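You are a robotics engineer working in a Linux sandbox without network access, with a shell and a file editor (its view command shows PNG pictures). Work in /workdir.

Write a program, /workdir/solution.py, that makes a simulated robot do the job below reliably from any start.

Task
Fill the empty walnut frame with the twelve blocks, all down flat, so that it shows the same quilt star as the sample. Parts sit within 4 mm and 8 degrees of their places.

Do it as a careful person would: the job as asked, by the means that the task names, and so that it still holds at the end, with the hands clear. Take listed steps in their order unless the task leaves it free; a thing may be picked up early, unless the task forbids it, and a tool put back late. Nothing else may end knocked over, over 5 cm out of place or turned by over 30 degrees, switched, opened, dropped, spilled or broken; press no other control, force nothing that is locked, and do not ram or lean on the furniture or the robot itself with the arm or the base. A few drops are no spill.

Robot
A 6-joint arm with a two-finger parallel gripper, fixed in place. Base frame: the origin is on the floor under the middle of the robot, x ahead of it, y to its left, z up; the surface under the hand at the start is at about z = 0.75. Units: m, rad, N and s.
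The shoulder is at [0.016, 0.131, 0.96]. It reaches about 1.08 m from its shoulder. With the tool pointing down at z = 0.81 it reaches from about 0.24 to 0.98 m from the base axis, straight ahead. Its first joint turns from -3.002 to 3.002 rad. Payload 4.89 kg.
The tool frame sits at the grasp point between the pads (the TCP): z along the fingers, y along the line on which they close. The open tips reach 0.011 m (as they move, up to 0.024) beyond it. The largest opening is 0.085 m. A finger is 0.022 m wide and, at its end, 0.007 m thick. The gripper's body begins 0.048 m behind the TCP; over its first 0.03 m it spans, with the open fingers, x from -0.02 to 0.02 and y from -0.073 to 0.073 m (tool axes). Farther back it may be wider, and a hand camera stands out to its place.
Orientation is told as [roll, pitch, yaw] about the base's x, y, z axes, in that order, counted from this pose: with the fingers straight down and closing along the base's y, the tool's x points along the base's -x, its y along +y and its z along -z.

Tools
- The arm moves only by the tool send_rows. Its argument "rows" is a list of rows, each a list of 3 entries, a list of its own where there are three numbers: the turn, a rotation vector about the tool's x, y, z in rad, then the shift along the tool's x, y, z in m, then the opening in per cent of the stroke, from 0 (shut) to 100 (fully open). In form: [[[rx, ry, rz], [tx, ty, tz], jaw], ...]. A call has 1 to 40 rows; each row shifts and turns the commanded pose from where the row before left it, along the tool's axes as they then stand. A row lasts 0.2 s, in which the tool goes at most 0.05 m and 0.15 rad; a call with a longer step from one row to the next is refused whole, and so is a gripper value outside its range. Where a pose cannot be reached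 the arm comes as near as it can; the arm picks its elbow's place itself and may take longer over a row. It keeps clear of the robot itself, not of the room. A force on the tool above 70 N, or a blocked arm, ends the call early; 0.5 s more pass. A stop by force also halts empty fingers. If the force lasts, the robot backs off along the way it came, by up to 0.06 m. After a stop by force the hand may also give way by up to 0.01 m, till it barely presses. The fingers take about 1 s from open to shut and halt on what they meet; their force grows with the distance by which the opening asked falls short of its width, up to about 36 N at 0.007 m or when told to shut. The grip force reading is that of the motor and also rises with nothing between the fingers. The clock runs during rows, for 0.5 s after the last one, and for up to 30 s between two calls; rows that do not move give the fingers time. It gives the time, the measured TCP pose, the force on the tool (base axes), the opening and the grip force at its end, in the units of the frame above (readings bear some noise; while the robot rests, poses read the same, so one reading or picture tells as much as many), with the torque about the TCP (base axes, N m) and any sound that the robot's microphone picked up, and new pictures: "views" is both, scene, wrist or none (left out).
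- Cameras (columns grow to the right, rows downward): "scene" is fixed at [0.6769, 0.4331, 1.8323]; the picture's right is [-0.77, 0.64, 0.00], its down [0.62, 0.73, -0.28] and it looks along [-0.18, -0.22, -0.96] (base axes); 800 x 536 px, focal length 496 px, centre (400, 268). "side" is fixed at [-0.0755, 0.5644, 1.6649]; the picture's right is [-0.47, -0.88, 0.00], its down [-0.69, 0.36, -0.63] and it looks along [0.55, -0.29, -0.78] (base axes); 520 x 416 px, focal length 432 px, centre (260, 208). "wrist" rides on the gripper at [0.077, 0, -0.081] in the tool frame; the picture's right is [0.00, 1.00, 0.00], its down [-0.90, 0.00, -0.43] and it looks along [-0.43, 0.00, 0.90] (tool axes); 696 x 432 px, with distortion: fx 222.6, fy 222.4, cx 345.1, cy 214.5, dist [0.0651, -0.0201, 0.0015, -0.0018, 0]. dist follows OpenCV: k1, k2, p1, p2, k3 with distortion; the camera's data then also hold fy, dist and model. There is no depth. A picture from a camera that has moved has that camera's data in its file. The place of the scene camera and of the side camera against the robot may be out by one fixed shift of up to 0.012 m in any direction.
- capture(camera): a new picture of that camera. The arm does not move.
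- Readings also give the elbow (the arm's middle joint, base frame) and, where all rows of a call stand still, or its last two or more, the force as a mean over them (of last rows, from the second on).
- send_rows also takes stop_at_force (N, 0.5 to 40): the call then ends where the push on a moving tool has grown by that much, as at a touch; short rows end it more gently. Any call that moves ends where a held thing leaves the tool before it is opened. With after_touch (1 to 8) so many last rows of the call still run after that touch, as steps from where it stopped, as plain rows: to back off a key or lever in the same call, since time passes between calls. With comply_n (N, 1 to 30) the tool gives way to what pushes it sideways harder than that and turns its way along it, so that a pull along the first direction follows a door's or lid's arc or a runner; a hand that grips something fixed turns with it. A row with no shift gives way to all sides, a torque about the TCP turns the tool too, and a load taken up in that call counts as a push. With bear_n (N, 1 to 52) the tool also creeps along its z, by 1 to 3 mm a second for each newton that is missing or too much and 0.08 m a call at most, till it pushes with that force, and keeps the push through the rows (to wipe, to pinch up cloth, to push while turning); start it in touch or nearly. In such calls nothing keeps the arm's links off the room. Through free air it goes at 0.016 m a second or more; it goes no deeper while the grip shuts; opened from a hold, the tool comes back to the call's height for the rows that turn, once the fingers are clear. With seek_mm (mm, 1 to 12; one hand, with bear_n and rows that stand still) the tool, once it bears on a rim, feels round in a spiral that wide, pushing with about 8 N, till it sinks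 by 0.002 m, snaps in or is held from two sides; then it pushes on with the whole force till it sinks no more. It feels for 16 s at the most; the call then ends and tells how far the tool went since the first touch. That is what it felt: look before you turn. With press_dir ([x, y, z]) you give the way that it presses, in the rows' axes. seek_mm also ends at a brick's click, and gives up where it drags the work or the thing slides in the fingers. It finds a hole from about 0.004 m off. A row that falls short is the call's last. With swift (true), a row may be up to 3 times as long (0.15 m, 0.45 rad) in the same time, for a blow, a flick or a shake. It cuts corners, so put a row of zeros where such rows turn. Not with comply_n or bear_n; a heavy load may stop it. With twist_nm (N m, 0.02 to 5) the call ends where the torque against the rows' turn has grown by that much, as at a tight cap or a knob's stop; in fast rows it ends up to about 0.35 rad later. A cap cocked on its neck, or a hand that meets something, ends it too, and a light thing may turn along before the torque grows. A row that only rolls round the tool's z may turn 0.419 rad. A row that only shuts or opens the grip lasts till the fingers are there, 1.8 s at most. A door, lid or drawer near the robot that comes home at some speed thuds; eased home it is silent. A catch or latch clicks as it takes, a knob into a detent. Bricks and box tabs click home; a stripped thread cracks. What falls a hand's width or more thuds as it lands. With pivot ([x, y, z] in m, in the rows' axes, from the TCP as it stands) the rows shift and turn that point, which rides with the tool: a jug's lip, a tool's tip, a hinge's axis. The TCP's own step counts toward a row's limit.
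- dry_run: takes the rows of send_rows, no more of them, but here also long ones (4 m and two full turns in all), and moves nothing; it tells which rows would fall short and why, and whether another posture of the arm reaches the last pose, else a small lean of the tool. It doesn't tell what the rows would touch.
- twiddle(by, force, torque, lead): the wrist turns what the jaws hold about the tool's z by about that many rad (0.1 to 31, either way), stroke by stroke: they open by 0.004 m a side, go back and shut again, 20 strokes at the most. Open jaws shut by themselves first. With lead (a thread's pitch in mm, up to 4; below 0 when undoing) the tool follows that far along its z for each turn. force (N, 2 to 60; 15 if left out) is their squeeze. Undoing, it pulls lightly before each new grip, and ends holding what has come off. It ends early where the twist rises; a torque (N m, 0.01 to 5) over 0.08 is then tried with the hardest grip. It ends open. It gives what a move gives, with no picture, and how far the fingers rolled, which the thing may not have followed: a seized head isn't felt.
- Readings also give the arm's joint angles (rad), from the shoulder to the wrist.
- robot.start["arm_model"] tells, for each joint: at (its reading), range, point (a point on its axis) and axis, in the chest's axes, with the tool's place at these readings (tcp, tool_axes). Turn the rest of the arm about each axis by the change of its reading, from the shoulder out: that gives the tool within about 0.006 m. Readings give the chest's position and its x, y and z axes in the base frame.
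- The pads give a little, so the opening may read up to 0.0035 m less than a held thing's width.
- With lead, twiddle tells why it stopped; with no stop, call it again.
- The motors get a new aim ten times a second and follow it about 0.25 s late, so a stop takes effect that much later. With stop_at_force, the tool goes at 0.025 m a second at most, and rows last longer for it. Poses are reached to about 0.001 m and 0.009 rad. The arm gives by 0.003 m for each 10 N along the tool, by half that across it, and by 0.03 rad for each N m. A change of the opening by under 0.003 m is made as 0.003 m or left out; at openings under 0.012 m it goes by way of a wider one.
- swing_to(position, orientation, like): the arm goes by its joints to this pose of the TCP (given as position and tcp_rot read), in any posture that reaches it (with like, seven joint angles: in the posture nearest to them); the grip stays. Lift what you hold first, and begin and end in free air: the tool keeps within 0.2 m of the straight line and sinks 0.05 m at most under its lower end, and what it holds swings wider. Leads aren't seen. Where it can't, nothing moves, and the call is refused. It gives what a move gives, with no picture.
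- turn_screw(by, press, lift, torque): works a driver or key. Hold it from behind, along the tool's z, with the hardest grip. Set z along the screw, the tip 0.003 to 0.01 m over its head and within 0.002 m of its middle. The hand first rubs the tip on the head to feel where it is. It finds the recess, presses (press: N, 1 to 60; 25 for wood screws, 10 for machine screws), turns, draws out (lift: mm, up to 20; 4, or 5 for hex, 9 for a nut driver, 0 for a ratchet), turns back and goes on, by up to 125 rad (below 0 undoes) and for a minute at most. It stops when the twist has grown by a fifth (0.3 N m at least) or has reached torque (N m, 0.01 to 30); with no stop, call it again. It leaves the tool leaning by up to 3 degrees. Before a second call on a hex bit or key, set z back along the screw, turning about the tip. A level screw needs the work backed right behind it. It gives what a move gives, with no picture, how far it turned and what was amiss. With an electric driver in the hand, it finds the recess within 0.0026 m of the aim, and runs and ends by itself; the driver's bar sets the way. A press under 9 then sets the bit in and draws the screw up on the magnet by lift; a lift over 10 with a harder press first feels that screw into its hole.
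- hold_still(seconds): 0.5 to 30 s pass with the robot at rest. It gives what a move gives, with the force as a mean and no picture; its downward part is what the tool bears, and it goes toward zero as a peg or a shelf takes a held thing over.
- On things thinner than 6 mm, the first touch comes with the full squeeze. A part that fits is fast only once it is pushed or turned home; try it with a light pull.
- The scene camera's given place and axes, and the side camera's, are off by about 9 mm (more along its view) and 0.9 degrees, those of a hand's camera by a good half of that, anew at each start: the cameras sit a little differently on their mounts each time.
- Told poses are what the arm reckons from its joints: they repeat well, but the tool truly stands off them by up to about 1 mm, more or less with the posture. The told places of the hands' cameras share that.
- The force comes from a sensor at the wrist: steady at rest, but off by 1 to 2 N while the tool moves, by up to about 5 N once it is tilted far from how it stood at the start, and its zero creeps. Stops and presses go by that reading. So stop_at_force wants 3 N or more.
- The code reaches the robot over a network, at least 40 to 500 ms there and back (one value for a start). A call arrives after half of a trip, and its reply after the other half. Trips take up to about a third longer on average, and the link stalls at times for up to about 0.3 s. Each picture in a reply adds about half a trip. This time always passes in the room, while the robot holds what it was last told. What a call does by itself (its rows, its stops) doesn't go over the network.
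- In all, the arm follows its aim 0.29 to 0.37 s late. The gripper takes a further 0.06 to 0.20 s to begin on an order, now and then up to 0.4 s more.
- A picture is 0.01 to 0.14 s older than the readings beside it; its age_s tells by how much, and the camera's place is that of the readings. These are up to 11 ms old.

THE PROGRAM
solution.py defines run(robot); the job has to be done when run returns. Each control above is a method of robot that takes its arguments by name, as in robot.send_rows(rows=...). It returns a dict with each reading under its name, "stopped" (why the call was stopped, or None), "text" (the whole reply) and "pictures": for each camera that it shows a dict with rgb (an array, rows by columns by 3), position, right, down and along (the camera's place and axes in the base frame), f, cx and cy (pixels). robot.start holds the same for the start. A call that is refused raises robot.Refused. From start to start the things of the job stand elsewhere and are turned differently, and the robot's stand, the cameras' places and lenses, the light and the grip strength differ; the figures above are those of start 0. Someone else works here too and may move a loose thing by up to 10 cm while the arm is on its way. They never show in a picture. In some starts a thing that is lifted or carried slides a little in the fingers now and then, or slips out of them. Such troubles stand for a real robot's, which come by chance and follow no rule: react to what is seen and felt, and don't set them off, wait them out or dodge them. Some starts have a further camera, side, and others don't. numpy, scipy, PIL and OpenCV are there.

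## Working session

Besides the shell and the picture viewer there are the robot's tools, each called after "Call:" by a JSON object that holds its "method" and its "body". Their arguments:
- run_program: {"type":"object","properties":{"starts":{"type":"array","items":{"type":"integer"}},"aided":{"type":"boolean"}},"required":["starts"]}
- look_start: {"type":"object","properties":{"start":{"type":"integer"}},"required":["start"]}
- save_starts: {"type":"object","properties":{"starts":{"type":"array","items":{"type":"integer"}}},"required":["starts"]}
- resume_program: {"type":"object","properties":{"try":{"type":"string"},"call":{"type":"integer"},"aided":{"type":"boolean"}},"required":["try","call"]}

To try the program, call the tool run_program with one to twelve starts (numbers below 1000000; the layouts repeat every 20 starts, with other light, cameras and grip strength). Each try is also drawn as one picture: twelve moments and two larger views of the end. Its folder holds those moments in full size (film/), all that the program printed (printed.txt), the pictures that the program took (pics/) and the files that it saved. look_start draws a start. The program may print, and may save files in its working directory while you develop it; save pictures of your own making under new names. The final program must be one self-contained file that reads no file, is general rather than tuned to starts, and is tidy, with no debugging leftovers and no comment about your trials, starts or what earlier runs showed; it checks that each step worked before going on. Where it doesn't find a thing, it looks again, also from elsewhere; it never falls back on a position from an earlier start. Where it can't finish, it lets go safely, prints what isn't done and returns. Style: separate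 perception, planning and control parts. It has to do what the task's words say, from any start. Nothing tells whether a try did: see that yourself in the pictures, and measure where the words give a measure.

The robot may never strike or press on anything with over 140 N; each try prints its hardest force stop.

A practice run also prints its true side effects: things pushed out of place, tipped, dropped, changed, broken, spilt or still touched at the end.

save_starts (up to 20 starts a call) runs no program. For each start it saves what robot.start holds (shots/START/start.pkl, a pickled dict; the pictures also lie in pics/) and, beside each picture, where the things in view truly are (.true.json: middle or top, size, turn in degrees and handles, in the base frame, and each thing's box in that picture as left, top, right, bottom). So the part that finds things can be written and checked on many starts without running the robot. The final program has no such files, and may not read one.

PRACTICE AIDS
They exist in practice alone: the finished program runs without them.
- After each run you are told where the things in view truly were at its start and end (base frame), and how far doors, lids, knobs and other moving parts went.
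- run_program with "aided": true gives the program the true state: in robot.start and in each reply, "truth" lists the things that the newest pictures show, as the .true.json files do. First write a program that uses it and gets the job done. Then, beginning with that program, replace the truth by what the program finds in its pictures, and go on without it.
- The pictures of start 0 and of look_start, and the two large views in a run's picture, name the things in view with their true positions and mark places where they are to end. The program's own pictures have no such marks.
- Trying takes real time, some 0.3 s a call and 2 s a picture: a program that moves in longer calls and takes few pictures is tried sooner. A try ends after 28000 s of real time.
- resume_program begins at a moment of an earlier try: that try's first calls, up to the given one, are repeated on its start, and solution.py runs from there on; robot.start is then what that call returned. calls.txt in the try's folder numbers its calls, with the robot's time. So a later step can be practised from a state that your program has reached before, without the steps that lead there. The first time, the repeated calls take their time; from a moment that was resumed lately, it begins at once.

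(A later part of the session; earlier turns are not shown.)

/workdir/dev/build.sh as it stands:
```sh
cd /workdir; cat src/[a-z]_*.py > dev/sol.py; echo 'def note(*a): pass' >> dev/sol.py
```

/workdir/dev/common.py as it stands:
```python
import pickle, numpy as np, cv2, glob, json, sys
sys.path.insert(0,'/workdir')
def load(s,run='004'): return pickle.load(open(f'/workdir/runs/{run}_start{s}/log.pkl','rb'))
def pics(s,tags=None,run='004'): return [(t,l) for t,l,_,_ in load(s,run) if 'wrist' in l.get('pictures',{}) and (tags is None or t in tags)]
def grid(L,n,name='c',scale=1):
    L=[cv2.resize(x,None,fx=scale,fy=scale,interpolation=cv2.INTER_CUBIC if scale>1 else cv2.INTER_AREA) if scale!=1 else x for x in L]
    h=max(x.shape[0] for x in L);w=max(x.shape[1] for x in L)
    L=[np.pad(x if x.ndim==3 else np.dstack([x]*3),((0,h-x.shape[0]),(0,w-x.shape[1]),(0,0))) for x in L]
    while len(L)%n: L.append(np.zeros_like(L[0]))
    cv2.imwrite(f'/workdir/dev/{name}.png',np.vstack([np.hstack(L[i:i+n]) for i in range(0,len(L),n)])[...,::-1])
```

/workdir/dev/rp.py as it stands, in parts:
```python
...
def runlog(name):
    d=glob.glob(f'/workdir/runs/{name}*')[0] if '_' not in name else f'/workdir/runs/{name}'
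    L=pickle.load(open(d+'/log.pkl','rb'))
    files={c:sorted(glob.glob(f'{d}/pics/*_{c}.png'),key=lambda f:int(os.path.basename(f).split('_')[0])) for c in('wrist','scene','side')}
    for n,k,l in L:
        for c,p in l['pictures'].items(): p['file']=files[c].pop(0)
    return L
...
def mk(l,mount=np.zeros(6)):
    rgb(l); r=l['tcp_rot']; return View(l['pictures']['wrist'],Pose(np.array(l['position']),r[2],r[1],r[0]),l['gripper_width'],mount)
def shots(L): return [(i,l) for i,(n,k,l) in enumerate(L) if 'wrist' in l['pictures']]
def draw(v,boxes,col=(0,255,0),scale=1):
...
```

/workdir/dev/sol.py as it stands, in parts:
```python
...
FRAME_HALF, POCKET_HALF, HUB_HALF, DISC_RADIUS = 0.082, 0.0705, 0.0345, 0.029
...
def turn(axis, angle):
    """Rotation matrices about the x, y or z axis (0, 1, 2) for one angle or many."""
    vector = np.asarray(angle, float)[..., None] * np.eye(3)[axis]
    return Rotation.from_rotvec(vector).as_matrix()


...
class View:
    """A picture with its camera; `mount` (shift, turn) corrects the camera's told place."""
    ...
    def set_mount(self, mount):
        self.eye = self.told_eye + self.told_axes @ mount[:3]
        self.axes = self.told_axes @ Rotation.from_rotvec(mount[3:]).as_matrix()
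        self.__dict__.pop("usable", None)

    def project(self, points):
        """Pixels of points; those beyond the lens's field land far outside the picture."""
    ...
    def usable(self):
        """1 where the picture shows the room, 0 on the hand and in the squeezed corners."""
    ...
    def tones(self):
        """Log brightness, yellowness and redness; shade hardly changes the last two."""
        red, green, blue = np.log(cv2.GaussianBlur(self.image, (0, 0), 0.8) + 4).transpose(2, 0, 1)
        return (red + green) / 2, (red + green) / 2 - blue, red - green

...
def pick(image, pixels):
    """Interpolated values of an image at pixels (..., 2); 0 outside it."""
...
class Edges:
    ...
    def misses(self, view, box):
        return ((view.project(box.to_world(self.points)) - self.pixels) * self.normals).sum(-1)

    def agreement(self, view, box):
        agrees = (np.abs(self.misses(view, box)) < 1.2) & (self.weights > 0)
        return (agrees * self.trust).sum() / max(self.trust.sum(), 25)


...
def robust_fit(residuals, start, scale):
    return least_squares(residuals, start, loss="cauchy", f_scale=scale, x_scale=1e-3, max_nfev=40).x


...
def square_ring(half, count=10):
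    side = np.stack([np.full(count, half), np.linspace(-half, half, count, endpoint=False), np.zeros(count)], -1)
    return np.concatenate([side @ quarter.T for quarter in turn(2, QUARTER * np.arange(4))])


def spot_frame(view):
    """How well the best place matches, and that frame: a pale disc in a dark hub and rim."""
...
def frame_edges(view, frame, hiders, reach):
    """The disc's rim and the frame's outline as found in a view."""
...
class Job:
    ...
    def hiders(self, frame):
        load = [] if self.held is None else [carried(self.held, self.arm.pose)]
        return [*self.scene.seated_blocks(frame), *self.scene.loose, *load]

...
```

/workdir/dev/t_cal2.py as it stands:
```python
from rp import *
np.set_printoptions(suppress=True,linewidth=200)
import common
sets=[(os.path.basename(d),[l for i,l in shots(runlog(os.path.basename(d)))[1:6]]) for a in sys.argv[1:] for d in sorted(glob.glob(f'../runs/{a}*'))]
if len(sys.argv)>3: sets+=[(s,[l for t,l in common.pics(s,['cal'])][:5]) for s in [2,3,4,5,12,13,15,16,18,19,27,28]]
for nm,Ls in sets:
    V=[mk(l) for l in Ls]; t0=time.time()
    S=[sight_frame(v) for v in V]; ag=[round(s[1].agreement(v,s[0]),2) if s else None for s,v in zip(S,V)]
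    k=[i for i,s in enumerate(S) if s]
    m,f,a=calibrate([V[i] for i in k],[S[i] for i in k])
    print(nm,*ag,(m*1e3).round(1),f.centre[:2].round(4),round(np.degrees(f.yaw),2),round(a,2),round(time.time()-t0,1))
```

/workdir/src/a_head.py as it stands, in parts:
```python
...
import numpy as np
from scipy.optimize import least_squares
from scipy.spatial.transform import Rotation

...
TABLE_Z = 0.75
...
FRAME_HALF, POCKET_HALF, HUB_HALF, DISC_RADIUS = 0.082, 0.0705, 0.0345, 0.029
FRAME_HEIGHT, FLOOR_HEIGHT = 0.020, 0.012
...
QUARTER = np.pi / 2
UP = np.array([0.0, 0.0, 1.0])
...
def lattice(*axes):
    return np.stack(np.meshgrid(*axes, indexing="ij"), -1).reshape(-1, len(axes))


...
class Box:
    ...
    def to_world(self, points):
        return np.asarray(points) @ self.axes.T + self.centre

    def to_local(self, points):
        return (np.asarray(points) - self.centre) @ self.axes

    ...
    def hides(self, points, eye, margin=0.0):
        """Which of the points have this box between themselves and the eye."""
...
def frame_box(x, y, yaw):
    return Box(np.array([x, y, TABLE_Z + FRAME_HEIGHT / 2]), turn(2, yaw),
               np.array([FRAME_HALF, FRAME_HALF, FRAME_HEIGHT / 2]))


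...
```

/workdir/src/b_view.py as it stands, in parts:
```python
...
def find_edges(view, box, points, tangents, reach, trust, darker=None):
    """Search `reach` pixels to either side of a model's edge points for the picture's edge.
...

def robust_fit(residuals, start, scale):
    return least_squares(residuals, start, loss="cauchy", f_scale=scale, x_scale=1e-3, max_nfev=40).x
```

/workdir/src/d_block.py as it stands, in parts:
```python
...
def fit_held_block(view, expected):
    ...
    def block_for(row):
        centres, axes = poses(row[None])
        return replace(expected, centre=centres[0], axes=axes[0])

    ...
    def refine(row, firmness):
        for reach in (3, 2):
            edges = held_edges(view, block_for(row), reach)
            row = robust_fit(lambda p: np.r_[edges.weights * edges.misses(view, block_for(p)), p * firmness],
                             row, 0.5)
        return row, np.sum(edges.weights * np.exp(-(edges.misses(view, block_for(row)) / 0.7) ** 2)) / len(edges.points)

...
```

```bash
cd /workdir/dev; cat > t3.py <<'E'
from rp import *
import common
cases=[('007_start1',0),('007_start8',4),(5,4),(15,3),(16,4),(18,4),(27,0),(27,1),(27,4)]
out=[]
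for nm,k in cases:
    l=[l for i,l in shots(runlog(nm))[1:6]][k] if isinstance(nm,str) else [l for t,l in common.pics(nm,['cal'])][k]
    view=mk(l)
    def residuals(mount):
        view.set_mount(mount)
        return np.r_[edges.weights * edges.misses(view, frame), mount[:3] / 0.01, mount[3:] / 0.02]
    frame, mount = spot_frame(view)[1], np.zeros(6)
    im=draw(view,[frame],(255,0,0)); o=[]
    for reach in (14, 10, 6, 3, 2):
        edges = frame_edges(view, frame, (), reach)
        mount = robust_fit(residuals, mount, reach / 4); view.set_mount(mount)
        o.append(((edges.weights > 0).sum(),round(edges.agreement(view,frame),2)))
    print(nm,k,o,(mount*1e3).round(0))
    v2=View.__new__(View); v2.__dict__.update(view.__dict__); v2.rgb=im
    im=draw(v2,[frame],(0,255,0))
    for p,m,w in zip(edges.pixels,edges.misses(view,frame),edges.weights):
        cv2.circle(im,tuple((p+.5).astype(int)),1,(0,255,255) if abs(m)<1.2 and w>0 else (255,0,255),-1)
    c=view.project(frame.centre).astype(int); x=np.clip(c[0]-180,0,336); y=np.clip(c[1]-150,0,132)
    out.append(im[y:y+300,x:x+360])
grid(out,3,scale=1.4)
E
python3 t3.py
```

```text
007_start1 0 [(np.int64(144), np.float64(0.54)), (np.int64(35), np.float64(0.57)), (np.int64(144), np.float64(0.92)), (np.int64(144), np.float64(1.0)), (np.int64(144), np.float64(1.0))] [ -1.   4.   3.   9.   7. -17.]
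007_start8 4 [(np.int64(131), np.float64(0.46)), (np.int64(127), np.float64(0.49)), (np.int64(128), np.float64(0.58)), (np.int64(108), np.float64(0.58)), (np.int64(95), np.float64(0.59))] [  46.   -8.    3.  -44. -241.  -57.]
5 4 [(np.int64(139), np.float64(0.28)), (np.int64(142), np.float64(0.25)), (np.int64(134), np.float64(0.45)), (np.int64(107), np.float64(0.49)), (np.int64(92), np.float64(0.52))] [  13.   -1.    3.   -2.  -11. -131.]
15 3 [(np.int64(144), np.float64(0.3)), (np.int64(140), np.float64(0.34)), (np.int64(131), np.float64(0.46)), (np.int64(111), np.float64(0.52)), (np.int64(105), np.float64(0.59))] [  1.  24.  14. 132.   3. -16.]
16 4 [(np.int64(144), np.float64(0.24)), (np.int64(144), np.float64(0.15)), (np.int64(142), np.float64(0.28)), (np.int64(115), np.float64(0.37)), (np.int64(86), np.float64(0.41))] [-4.  2. -6. -9.  6. 35.]
18 4 [(np.int64(143), np.float64(0.38)), (np.int64(119), np.float64(0.59)), (np.int64(68), np.float64(0.64)), (np.int64(2), np.float64(0.08)), (np.int64(67), np.float64(0.28))] [ 0. -3. -2.  1. 10.  3.]
27 0 [(np.int64(144), np.float64(0.43)), (np.int64(0), np.float64(0.0)), (np.int64(144), np.float64(0.42)), (np.int64(135), np.float64(0.54)), (np.int64(128), np.float64(0.58))] [0. 0. 0. 0. 0. 0.]
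27 1 [(np.int64(129), np.float64(0.37)), (np.int64(138), np.float64(0.46)), (np.int64(126), np.float64(0.5)), (np.int64(114), np.float64(0.53)), (np.int64(94), np.float64(0.52))] [-53.  20.  11. 116. 276.  13.]
27 4 [(np.int64(144), np.float64(0.53)), (np.int64(57), np.float64(0.72)), (np.int64(0), np.float64(0.0)), (np.int64(108), np.float64(0.32)), (np.int64(80), np.float64(0.34))] [0. 0. 0. 0. 0. 0.]
```

View /workdir/dev/c.png

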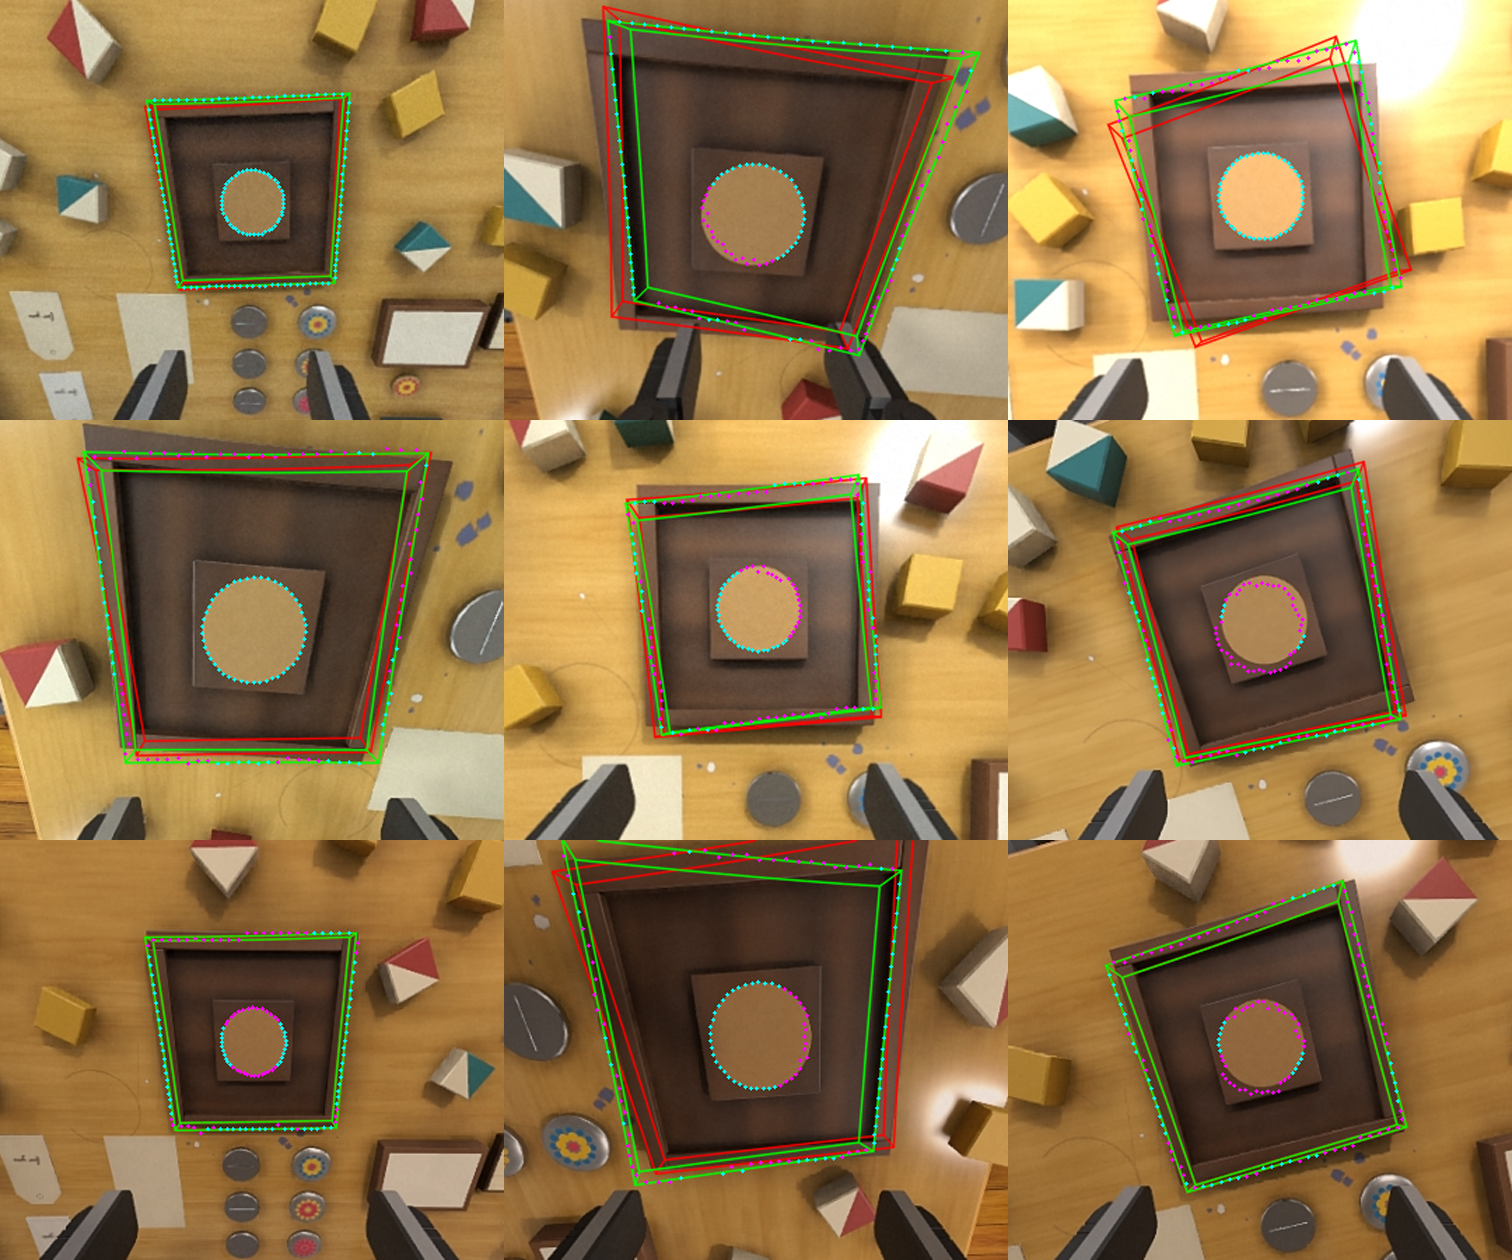

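```bash
cd /workdir/dev; cat > t4.py <<'E'
from rp import *
import common
l=[l for t,l in common.pics(27,['cal'])][0]
view=mk(l)
def residuals(mount):
    view.set_mount(mount)
    return np.r_[edges.weights * edges.misses(view, frame), mount[:3] / 0.01, mount[3:] / 0.02]
frame, mount = spot_frame(view)[1], np.zeros(6)
for reach in (14, 10, 6, 3, 2):
    edges = frame_edges(view, frame, (), reach)
    r=least_squares(residuals, mount, loss="cauchy", f_scale=reach/4, x_scale=1e-3, max_nfev=40)
    mount=r.x; view.set_mount(mount)
    print(reach,len(edges.points),(edges.weights>0).sum(),view.usable.mean(),r.x,r.status,r.nfev,r.cost,np.abs(r.fun).max())
E
python3 t4.py
```

```text
14 144 144 0.0 [ 0.02341755  0.08439949  0.03041554  0.29820688 -0.0485506  -0.08199108] 2 16 491.52361454968957 15.553957175700551
10 0 0 0.75010645 [0.00000000e+00 0.00000000e+00 0.00000000e+00 1.50149825e-18
 0.00000000e+00 0.00000000e+00] 1 11 2.818121235581945e-33 7.507491239531279e-17
6 144 144 0.75010645 [0.00000000e+00 0.00000000e+00 0.00000000e+00 1.50149825e-18
 0.00000000e+00 0.00000000e+00] 3 2 131.49078825769143 5.03282655413159
3 144 135 0.75010645 [0.00000000e+00 0.00000000e+00 0.00000000e+00 1.50149825e-18
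 0.00000000e+00 0.00000000e+00] 3 2 40.57979896210192 3.0588104774219116
2 144 128 0.75010645 [0.00000000e+00 0.00000000e+00 0.00000000e+00 1.50149825e-18
 0.00000000e+00 0.00000000e+00] 3 2 21.092960741023603 2.2106436396058013
```

```bash
cd /workdir/dev; cat > t4.py <<'E'
from rp import *
import common
np.set_printoptions(suppress=True,linewidth=200,precision=2)
for s,k in ((5,4),(27,1),(16,4)):
    l=[l for t,l in common.pics(s,['cal'])][k]
    view=mk(l); m,f=spot_frame(view)
    tr=[x for x in l['truth'] if x['name']=='walnut frame'][0]
    print(m,f.centre,np.degrees(f.yaw),tr['centre'],tr['yaw'])
    yaws = np.radians(np.arange(-45, 45, 4))
    def light_on(points):
        pixels = view.project(points)
        seen = pick(view.usable, pixels) > 0.99
        return np.where(seen, pick(view.tones[0], pixels), np.nan)
    p=f.centre+[0,0,.01]
    rim, outside = (light_on(p + square_ring(FRAME_HALF + d) @ turn(2, -yaws)) for d in (-0.005, 0.007))
    print(np.nan_to_num(np.clip(outside - rim, -0.8, 0.8)).mean(1))
    print(np.nan_to_num(np.clip(light_on(p[None])[0] - rim, -0.8, 0.5)).mean(1))
E
python3 t4.py
```

```text
0.43234405 [0.73 0.28 0.76] 17.0 [0.729, 0.276, 0.76] -90.0
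[0.13 0.05 0.07 0.15 0.15 0.19 0.2  0.3  0.31 0.31 0.32 0.28 0.31 0.31 0.33 0.35 0.33 0.21 0.17 0.22 0.15 0.1  0.12]
[0.3  0.31 0.33 0.34 0.34 0.35 0.36 0.38 0.39 0.4  0.44 0.42 0.44 0.43 0.41 0.4  0.39 0.37 0.34 0.33 0.32 0.31 0.31]
0.5109551 [0.74 0.35 0.76] 3.0000000000000004 [0.734, 0.355, 0.76] -90.0
[0.13 0.08 0.1  0.18 0.16 0.15 0.21 0.27 0.29 0.31 0.35 0.39 0.45 0.36 0.34 0.33 0.26 0.21 0.15 0.19 0.12 0.07 0.12]
[0.27 0.29 0.31 0.34 0.32 0.34 0.36 0.36 0.37 0.4  0.44 0.45 0.43 0.39 0.35 0.33 0.32 0.3  0.3  0.31 0.29 0.29 0.27]
0.4594445 [0.72 0.22 0.76] 5.0 [0.73, 0.23, 0.76] -90.0
[0.18 0.13 0.14 0.2  0.23 0.17 0.19 0.26 0.27 0.31 0.36 0.36 0.38 0.36 0.36 0.33 0.31 0.19 0.15 0.2  0.2  0.13 0.16]
[0.29 0.29 0.31 0.31 0.33 0.31 0.32 0.35 0.36 0.39 0.43 0.43 0.45 0.42 0.38 0.36 0.34 0.31 0.3  0.31 0.31 0.3  0.3 ]
```

```bash
cd /workdir; python3 - <<'E'
import re
p='src/b_view.py'; s=open(p).read()
i=s.index('def robust_fit')
s=s[:i]+'''def robust_fit(misses, start, scale, firmness=1.0):
    """Parameters that make the misses small, playing down those beyond `scale`.

    Each parameter times its firmness counts as one more miss.
    """
    p, nudges = np.array(start, float), 1e-5 * np.eye(len(start))
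    stiffness = np.square(firmness) * np.ones(len(p))
    for _ in range(6):
        now = misses(p)
        slopes = np.array([misses(p + nudge) - now for nudge in nudges]) / 1e-5
        weighted = slopes / (1 + (now / scale) ** 2)
        p -= np.linalg.solve(weighted @ slopes.T + np.diag(stiffness), weighted @ now + stiffness * p)
    return p
'''
open(p,'w').write(s)
p='src/a_head.py'; s=open(p).read()
s=s.replace("from scipy.optimize import least_squares\n","")
open(p,'w').write(s)
p='src/d_block.py'; s=open(p).read()
s=s.replace('''robust_fit(lambda p: np.r_[edges.weights * edges.misses(view, block_for(p)), p * firmness],
                             row, 0.5)''','''robust_fit(lambda p: edges.weights * edges.misses(view, block_for(p)), row, 0.5, firmness)''')
open(p,'w').write(s)
E
cat > src/c_frame.py <<'E'


# ---- the frame -----------------------------------------------------------------------

def square_ring(half, count=20):
    side = np.stack([np.full(count, half), np.linspace(-half, half, count, endpoint=False), np.zeros(count)], -1)
    return np.concatenate([side @ quarter.T for quarter in turn(2, QUARTER * np.arange(4))])


def spot_frame(view):
    """How well the best place matches, and that frame: a pale disc in a dark hub and rim."""
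    def light_on(points):
        pixels = view.project(points)
        return np.where(pick(view.usable, pixels) > 0.99, pick(view.tones[0], pixels), np.nan)

    step = 0.003
    x, y = np.arange(0.15, 1.15, step), np.arange(-0.7, 1.0, step)
    places = lattice(x, y, [TABLE_Z + FRAME_HEIGHT])
    light = light_on(places).reshape(len(x), len(y))
    dx, dy = np.gradient(cv2.GaussianBlur(light, (5, 5), 1))
    squareness = np.nan_to_num((dx + 1j * dy) ** 4 / (dx * dx + dy * dy + 1e-3) ** 1.5).ravel()
    light = np.nan_to_num(light, nan=np.median(view.tones[0]))
    radius = np.hypot(*(np.indices((25, 25)) - 12)) * step
    disc, ring = radius < DISC_RADIUS - 0.002, np.abs(radius - HUB_HALF + 0.001) < 0.0025
    contrast = cv2.filter2D(light, -1, (disc / disc.sum() - ring / ring.sum()).astype(np.float32))
    peaks = np.flatnonzero(contrast == cv2.dilate(contrast, np.ones((15, 15))))
    best = (0.0, None)
    for peak in peaks[np.argsort(-contrast.flat[peaks])[:30]]:
        distance = np.hypot(*(places - places[peak]).T[:2])
        yaw = np.angle(squareness[np.abs(distance - FRAME_HALF - 0.005) < 0.018].sum()) / 4
        rim, outside = (light_on(places[peak] + square_ring(FRAME_HALF + d) @ turn(2, -yaw)) for d in (-0.006, 0.009))
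        darker = np.nan_to_num(np.clip(outside - rim, -0.8, 0.8)).mean()
        paler = np.nan_to_num(np.clip(light.flat[peak] - rim, -0.8, 0.5)).mean()
        match = np.cbrt(np.clip(contrast.flat[peak], 0, 0.7) * max(darker, 0) * max(paler, 0))
        if match > best[0]:
            best = (match, frame_box(*places[peak, :2], yaw))
    return best


def frame_edges(view, frame, hiders, reach):
    """The disc's rim and the frame's outline as found in a view."""
    top = FRAME_HEIGHT / 2
    angles = np.linspace(0, 2 * np.pi, 48, endpoint=False)
    outward = np.stack([np.cos(angles), np.sin(angles), 0 * angles], -1)
    points, darker, trust = [outward * DISC_RADIUS + top * UP], [outward], [np.ones(len(angles))]
    eye = frame.to_local(view.eye)
    spots = np.linspace(-0.076, 0.076, 24)[:, None]
    for side in turn(2, QUARTER * np.arange(4)):
        wall_shows = eye @ side[:, 0] > FRAME_HALF
        points.append(side[:, 0] * FRAME_HALF + spots * side[:, 1] + (-top if wall_shows else top) * UP)
        darker.append(np.tile(-side[:, 0], (len(spots), 1)))
        trust.append(np.full(len(spots), 0.2 if wall_shows else 1.0))
    points, darker, trust = np.concatenate(points), np.concatenate(darker), np.concatenate(trust)
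    clear = np.ones(len(points), bool)
    for shift in (-0.003, 0.003):
        clear &= pick(view.usable, view.project(frame.to_world(points + shift * darker))) > 0.99
    for box in hiders:
        clear &= ~box.hides(frame.to_world(points), view.eye, 0.002)
    return find_edges(view, frame, points[clear], np.cross(UP, darker[clear]), reach, trust[clear], darker[clear])


def moved_frame(frame, change):
    return frame_box(*([*frame.centre[:2], frame.yaw] + change))


def fit_frame(view, frame, hiders):
    """The frame's place from its edges in one view, and the share of them that agree."""
    for reach in (8, 4, 2):
        edges = frame_edges(view, frame, hiders(frame), reach)
        if (edges.weights > 0).sum() < 25:
            return frame, 0.0
        change = robust_fit(lambda p: edges.weights * edges.misses(view, moved_frame(frame, p)),
                            np.zeros(3), reach / 4, [300, 300, 30])
        frame = moved_frame(frame, change)
    return frame, edges.agreement(view, frame)


def fit_mount(views, frame, found, mount, scale):
    """The camera mount and the frame that best explain the edges found in views."""
    def misses(p):
        for view in views:
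            view.set_mount(p[:6])
        moved = moved_frame(frame, p[6:])
        return np.concatenate([edges.weights * edges.misses(view, moved) for view, edges in zip(views, found)])

    p = robust_fit(misses, np.r_[mount, np.zeros(3)], scale, np.repeat([400 * scale, 200 * scale, 1], 3))
    misses(p)
    return p[:6], moved_frame(frame, p[6:])


def sight_frame(view):
    """The frame's rough place and its edges for a camera whose mount is unknown, or None."""
    frame, mount = spot_frame(view)[1], np.zeros(6)
    if frame is None:
        return None
    for reach in (12, 8, 5, 3, 2):
        edges = frame_edges(view, frame, (), reach)
        if (edges.weights > 0).sum() < 50:
            return None
        mount, frame = fit_mount([view], frame, [edges], mount, reach / 4)
    return (frame, edges) if edges.agreement(view, frame) > 0.6 else None


def calibrate(views, sightings):
    """The camera mount that makes views of the frame agree, that frame and the worst agreement."""
    frame, mount = sightings[0][0], np.zeros(6)
    found = [replace(edges, points=edges.points @ turn(2, np.round((frame.yaw - seen.yaw) / QUARTER) * QUARTER))
             for seen, edges in sightings]
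    for scale in (4, 1):
        mount, frame = fit_mount(views, frame, found, mount, scale)
    for reach in (3, 2):
        found = [frame_edges(view, frame, (), reach) for view in views]
        mount, frame = fit_mount(views, frame, found, mount, reach / 6)
    return mount, frame, min(edges.agreement(view, frame) for view, edges in zip(views, found))
E
cd dev; python3 t_cal2.py 006 007 x
```

```text
006_start0 1.0 1.0 1.0 0.97 1.0 [-1.  -0.2  3.8  1.8  3.8 -1.1] [0.5802 0.2291] 0.02 0.96 4.0
007_start1 1.0 0.99 1.0 0.99 1.0 [ 4.3 -1.7  1.   3.4  7.3 -5.5] [0.6347 0.2942] 2.39 0.99 3.5
007_start2 0.91 0.96 0.96 0.99 0.87 [  7.9   2.9  -0.4  -6.8   1.7 -10.9] [0.7473 0.4035] 3.49 0.9 2.7
007_start3 1.0 0.95 1.0 0.94 1.0 [-2.7  3.1 -9.2  9.2  1.5 -4.7] [0.6298 0.28  ] 0.1 0.94 3.5
007_start8 1.0 0.97 0.99 0.97 0.99 [-8.  -1.1  4.4  5.5  1.7  2.6] [0.7296 0.381 ] 0.09 0.96 2.8
2 0.95 0.98 0.97 0.89 0.86 [  7.9   3.6  -0.5  -4.5   4.2 -20.7] [0.7475 0.4034] 4.07 0.92 3.2
3 1.0 0.97 1.0 0.99 0.85 [-3.4  3.2 -9.2  8.8  5.3 -5.3] [0.63 0.28] 0.2 0.87 2.9
4 0.98 0.96 0.97 0.98 0.85 [ -1.4   2.7   1.8   7.6   9.9 -12.8] [0.757  0.4119] 3.85 0.86 2.5
5 0.88 0.96 0.97 0.98 0.83 [-1.3  2.1  3.9 -0.5 15.3  0.6] [0.728  0.2763] 0.4 0.83 2.9
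12 0.76 None 0.85 0.88 0.65 [-1.7  5.  -0.3  3.3  4.7  2.4] [0.6307 0.4304] -0.02 0.79 2.9
13 0.94 1.0 1.0 0.93 0.86 [ 5.3 -1.4  3.8  7.3 -1.  -6.5] [0.7803 0.3114] -0.29 0.89 3.0
15 1.0 1.0 1.0 1.0 0.83 [-8.3 -6.3  5.   1.2  3.6 -1.1] [0.6306 0.2299] -0.1 0.85 2.6
16 1.0 0.96 0.97 0.94 0.81 [ 7.3  5.6  2.1 -7.8 -7.3 -3.8] [0.7292 0.2302] 0.38 0.81 3.1
18 1.0 0.97 1.0 0.99 0.83 [-5.5 -0.4  3.5  4.2  3.3  7.1] [0.731 0.379] -0.56 0.89 3.1
19 1.0 1.0 1.0 0.92 0.85 [ 1.3  2.7  3.6 -1.1 -3.9 -8.7] [0.6279 0.2422] 6.02 0.85 3.7
27 0.9 1.0 1.0 1.0 0.85 [ 1.   3.5  2.1 -5.7 12.5 -6. ] [0.7358 0.3539] 0.36 0.88 3.0
28 1.0 0.99 1.0 1.0 0.9 [ 2.2 -2.6  2.6  1.9  7.7 -9.2] [0.7305 0.3791] 0.29 0.94 4.2/workdir/dev/sol.py:401: RuntimeWarning: invalid value encountered in divide
  squareness = np.nan_to_num((dx + 1j * dy) ** 4 / (dx * dx + dy * dy + 1e-3) ** 1.5).ravel()
```

```bash
cd /workdir; python3 - <<'E'
p='src/c_frame.py'; s=open(p).read()
s=s.replace('''    dx, dy = np.gradient(cv2.GaussianBlur(light, (5, 5), 1))
    squareness = np.nan_to_num((dx + 1j * dy) ** 4 / (dx * dx + dy * dy + 1e-3) ** 1.5).ravel()
''','''    dx, dy = np.nan_to_num(np.gradient(cv2.GaussianBlur(light, (5, 5), 1)))
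    squareness = ((dx + 1j * dy) ** 4 / (dx * dx + dy * dy + 1e-3) ** 1.5).ravel()
''')
open(p,'w').write(s)
E
cd dev; grep -n "plan red\|trouble" ../runs/007_start3/notes.txt | head -12; python3 - <<'E'
from rp import *
L=runlog('007_start3'); S=shots(L)
print([i for i,l in S][:12],[i for i,l in S][-12:])
out=[]
p=np.array([0.78,-0.11,0.77])
for i,l in S[:11]+S[-8:]:
    v=mk(l); c=v.project(p).astype(int)
    if 20<c[0]<676 and 20<c[1]<412:
        r=int(np.clip(0.1*222/np.linalg.norm(v.eye-p),40,150))
        im=np.pad(v.rgb,((150,150),(150,150),(0,0)))[c[1]+150-r:c[1]+150+r,c[0]+150-r:c[0]+150+r]
        im=cv2.resize(im,(380,380),interpolation=cv2.INTER_CUBIC); cv2.putText(im,str(i),(5,25),0,.8,(0,0,255),2); out.append(im)
grid(out[:8],4)
E
```

```text
32:[76] trouble a yellow block is not where it was
33:[76] plan red [0.575 0.425 0.761] (-1.5, 0.5) [2.1  0.   0.05 0.11]
50:[114] trouble a yellow block is not where it was
52:[117] trouble a yellow block is not where it was
53:[117] plan red [0.613 0.067 0.761] (0.5, 1.5) [-1.38  0.    0.05  0.11]
69:[151] plan red [0.546 0.062 0.761] (1.5, -0.5) [-2.78  0.    0.05  0.11]
85:[186] plan red [ 0.761 -0.111  0.761] (-0.5, -1.5) [-2.9   0.    0.05  0.21]
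86:[189] trouble a red block is not where it was
108:[247] plan red [ 0.761 -0.111  0.761] (-0.5, -1.5) [-2.89  0.    0.05  0.21]
109:[250] trouble a red block is not where it was
111:[258] plan red [ 0.761 -0.111  0.761] (-0.5, -1.5) [-2.9   0.    0.05  0.21]
112:[261] trouble a red block is not where it was
[0, 3, 5, 7, 9, 11, 13, 15, 17, 19, 22, 29] [301, 304, 306, 308, 310, 312, 315, 317, 319, 321, 323, 325]
```

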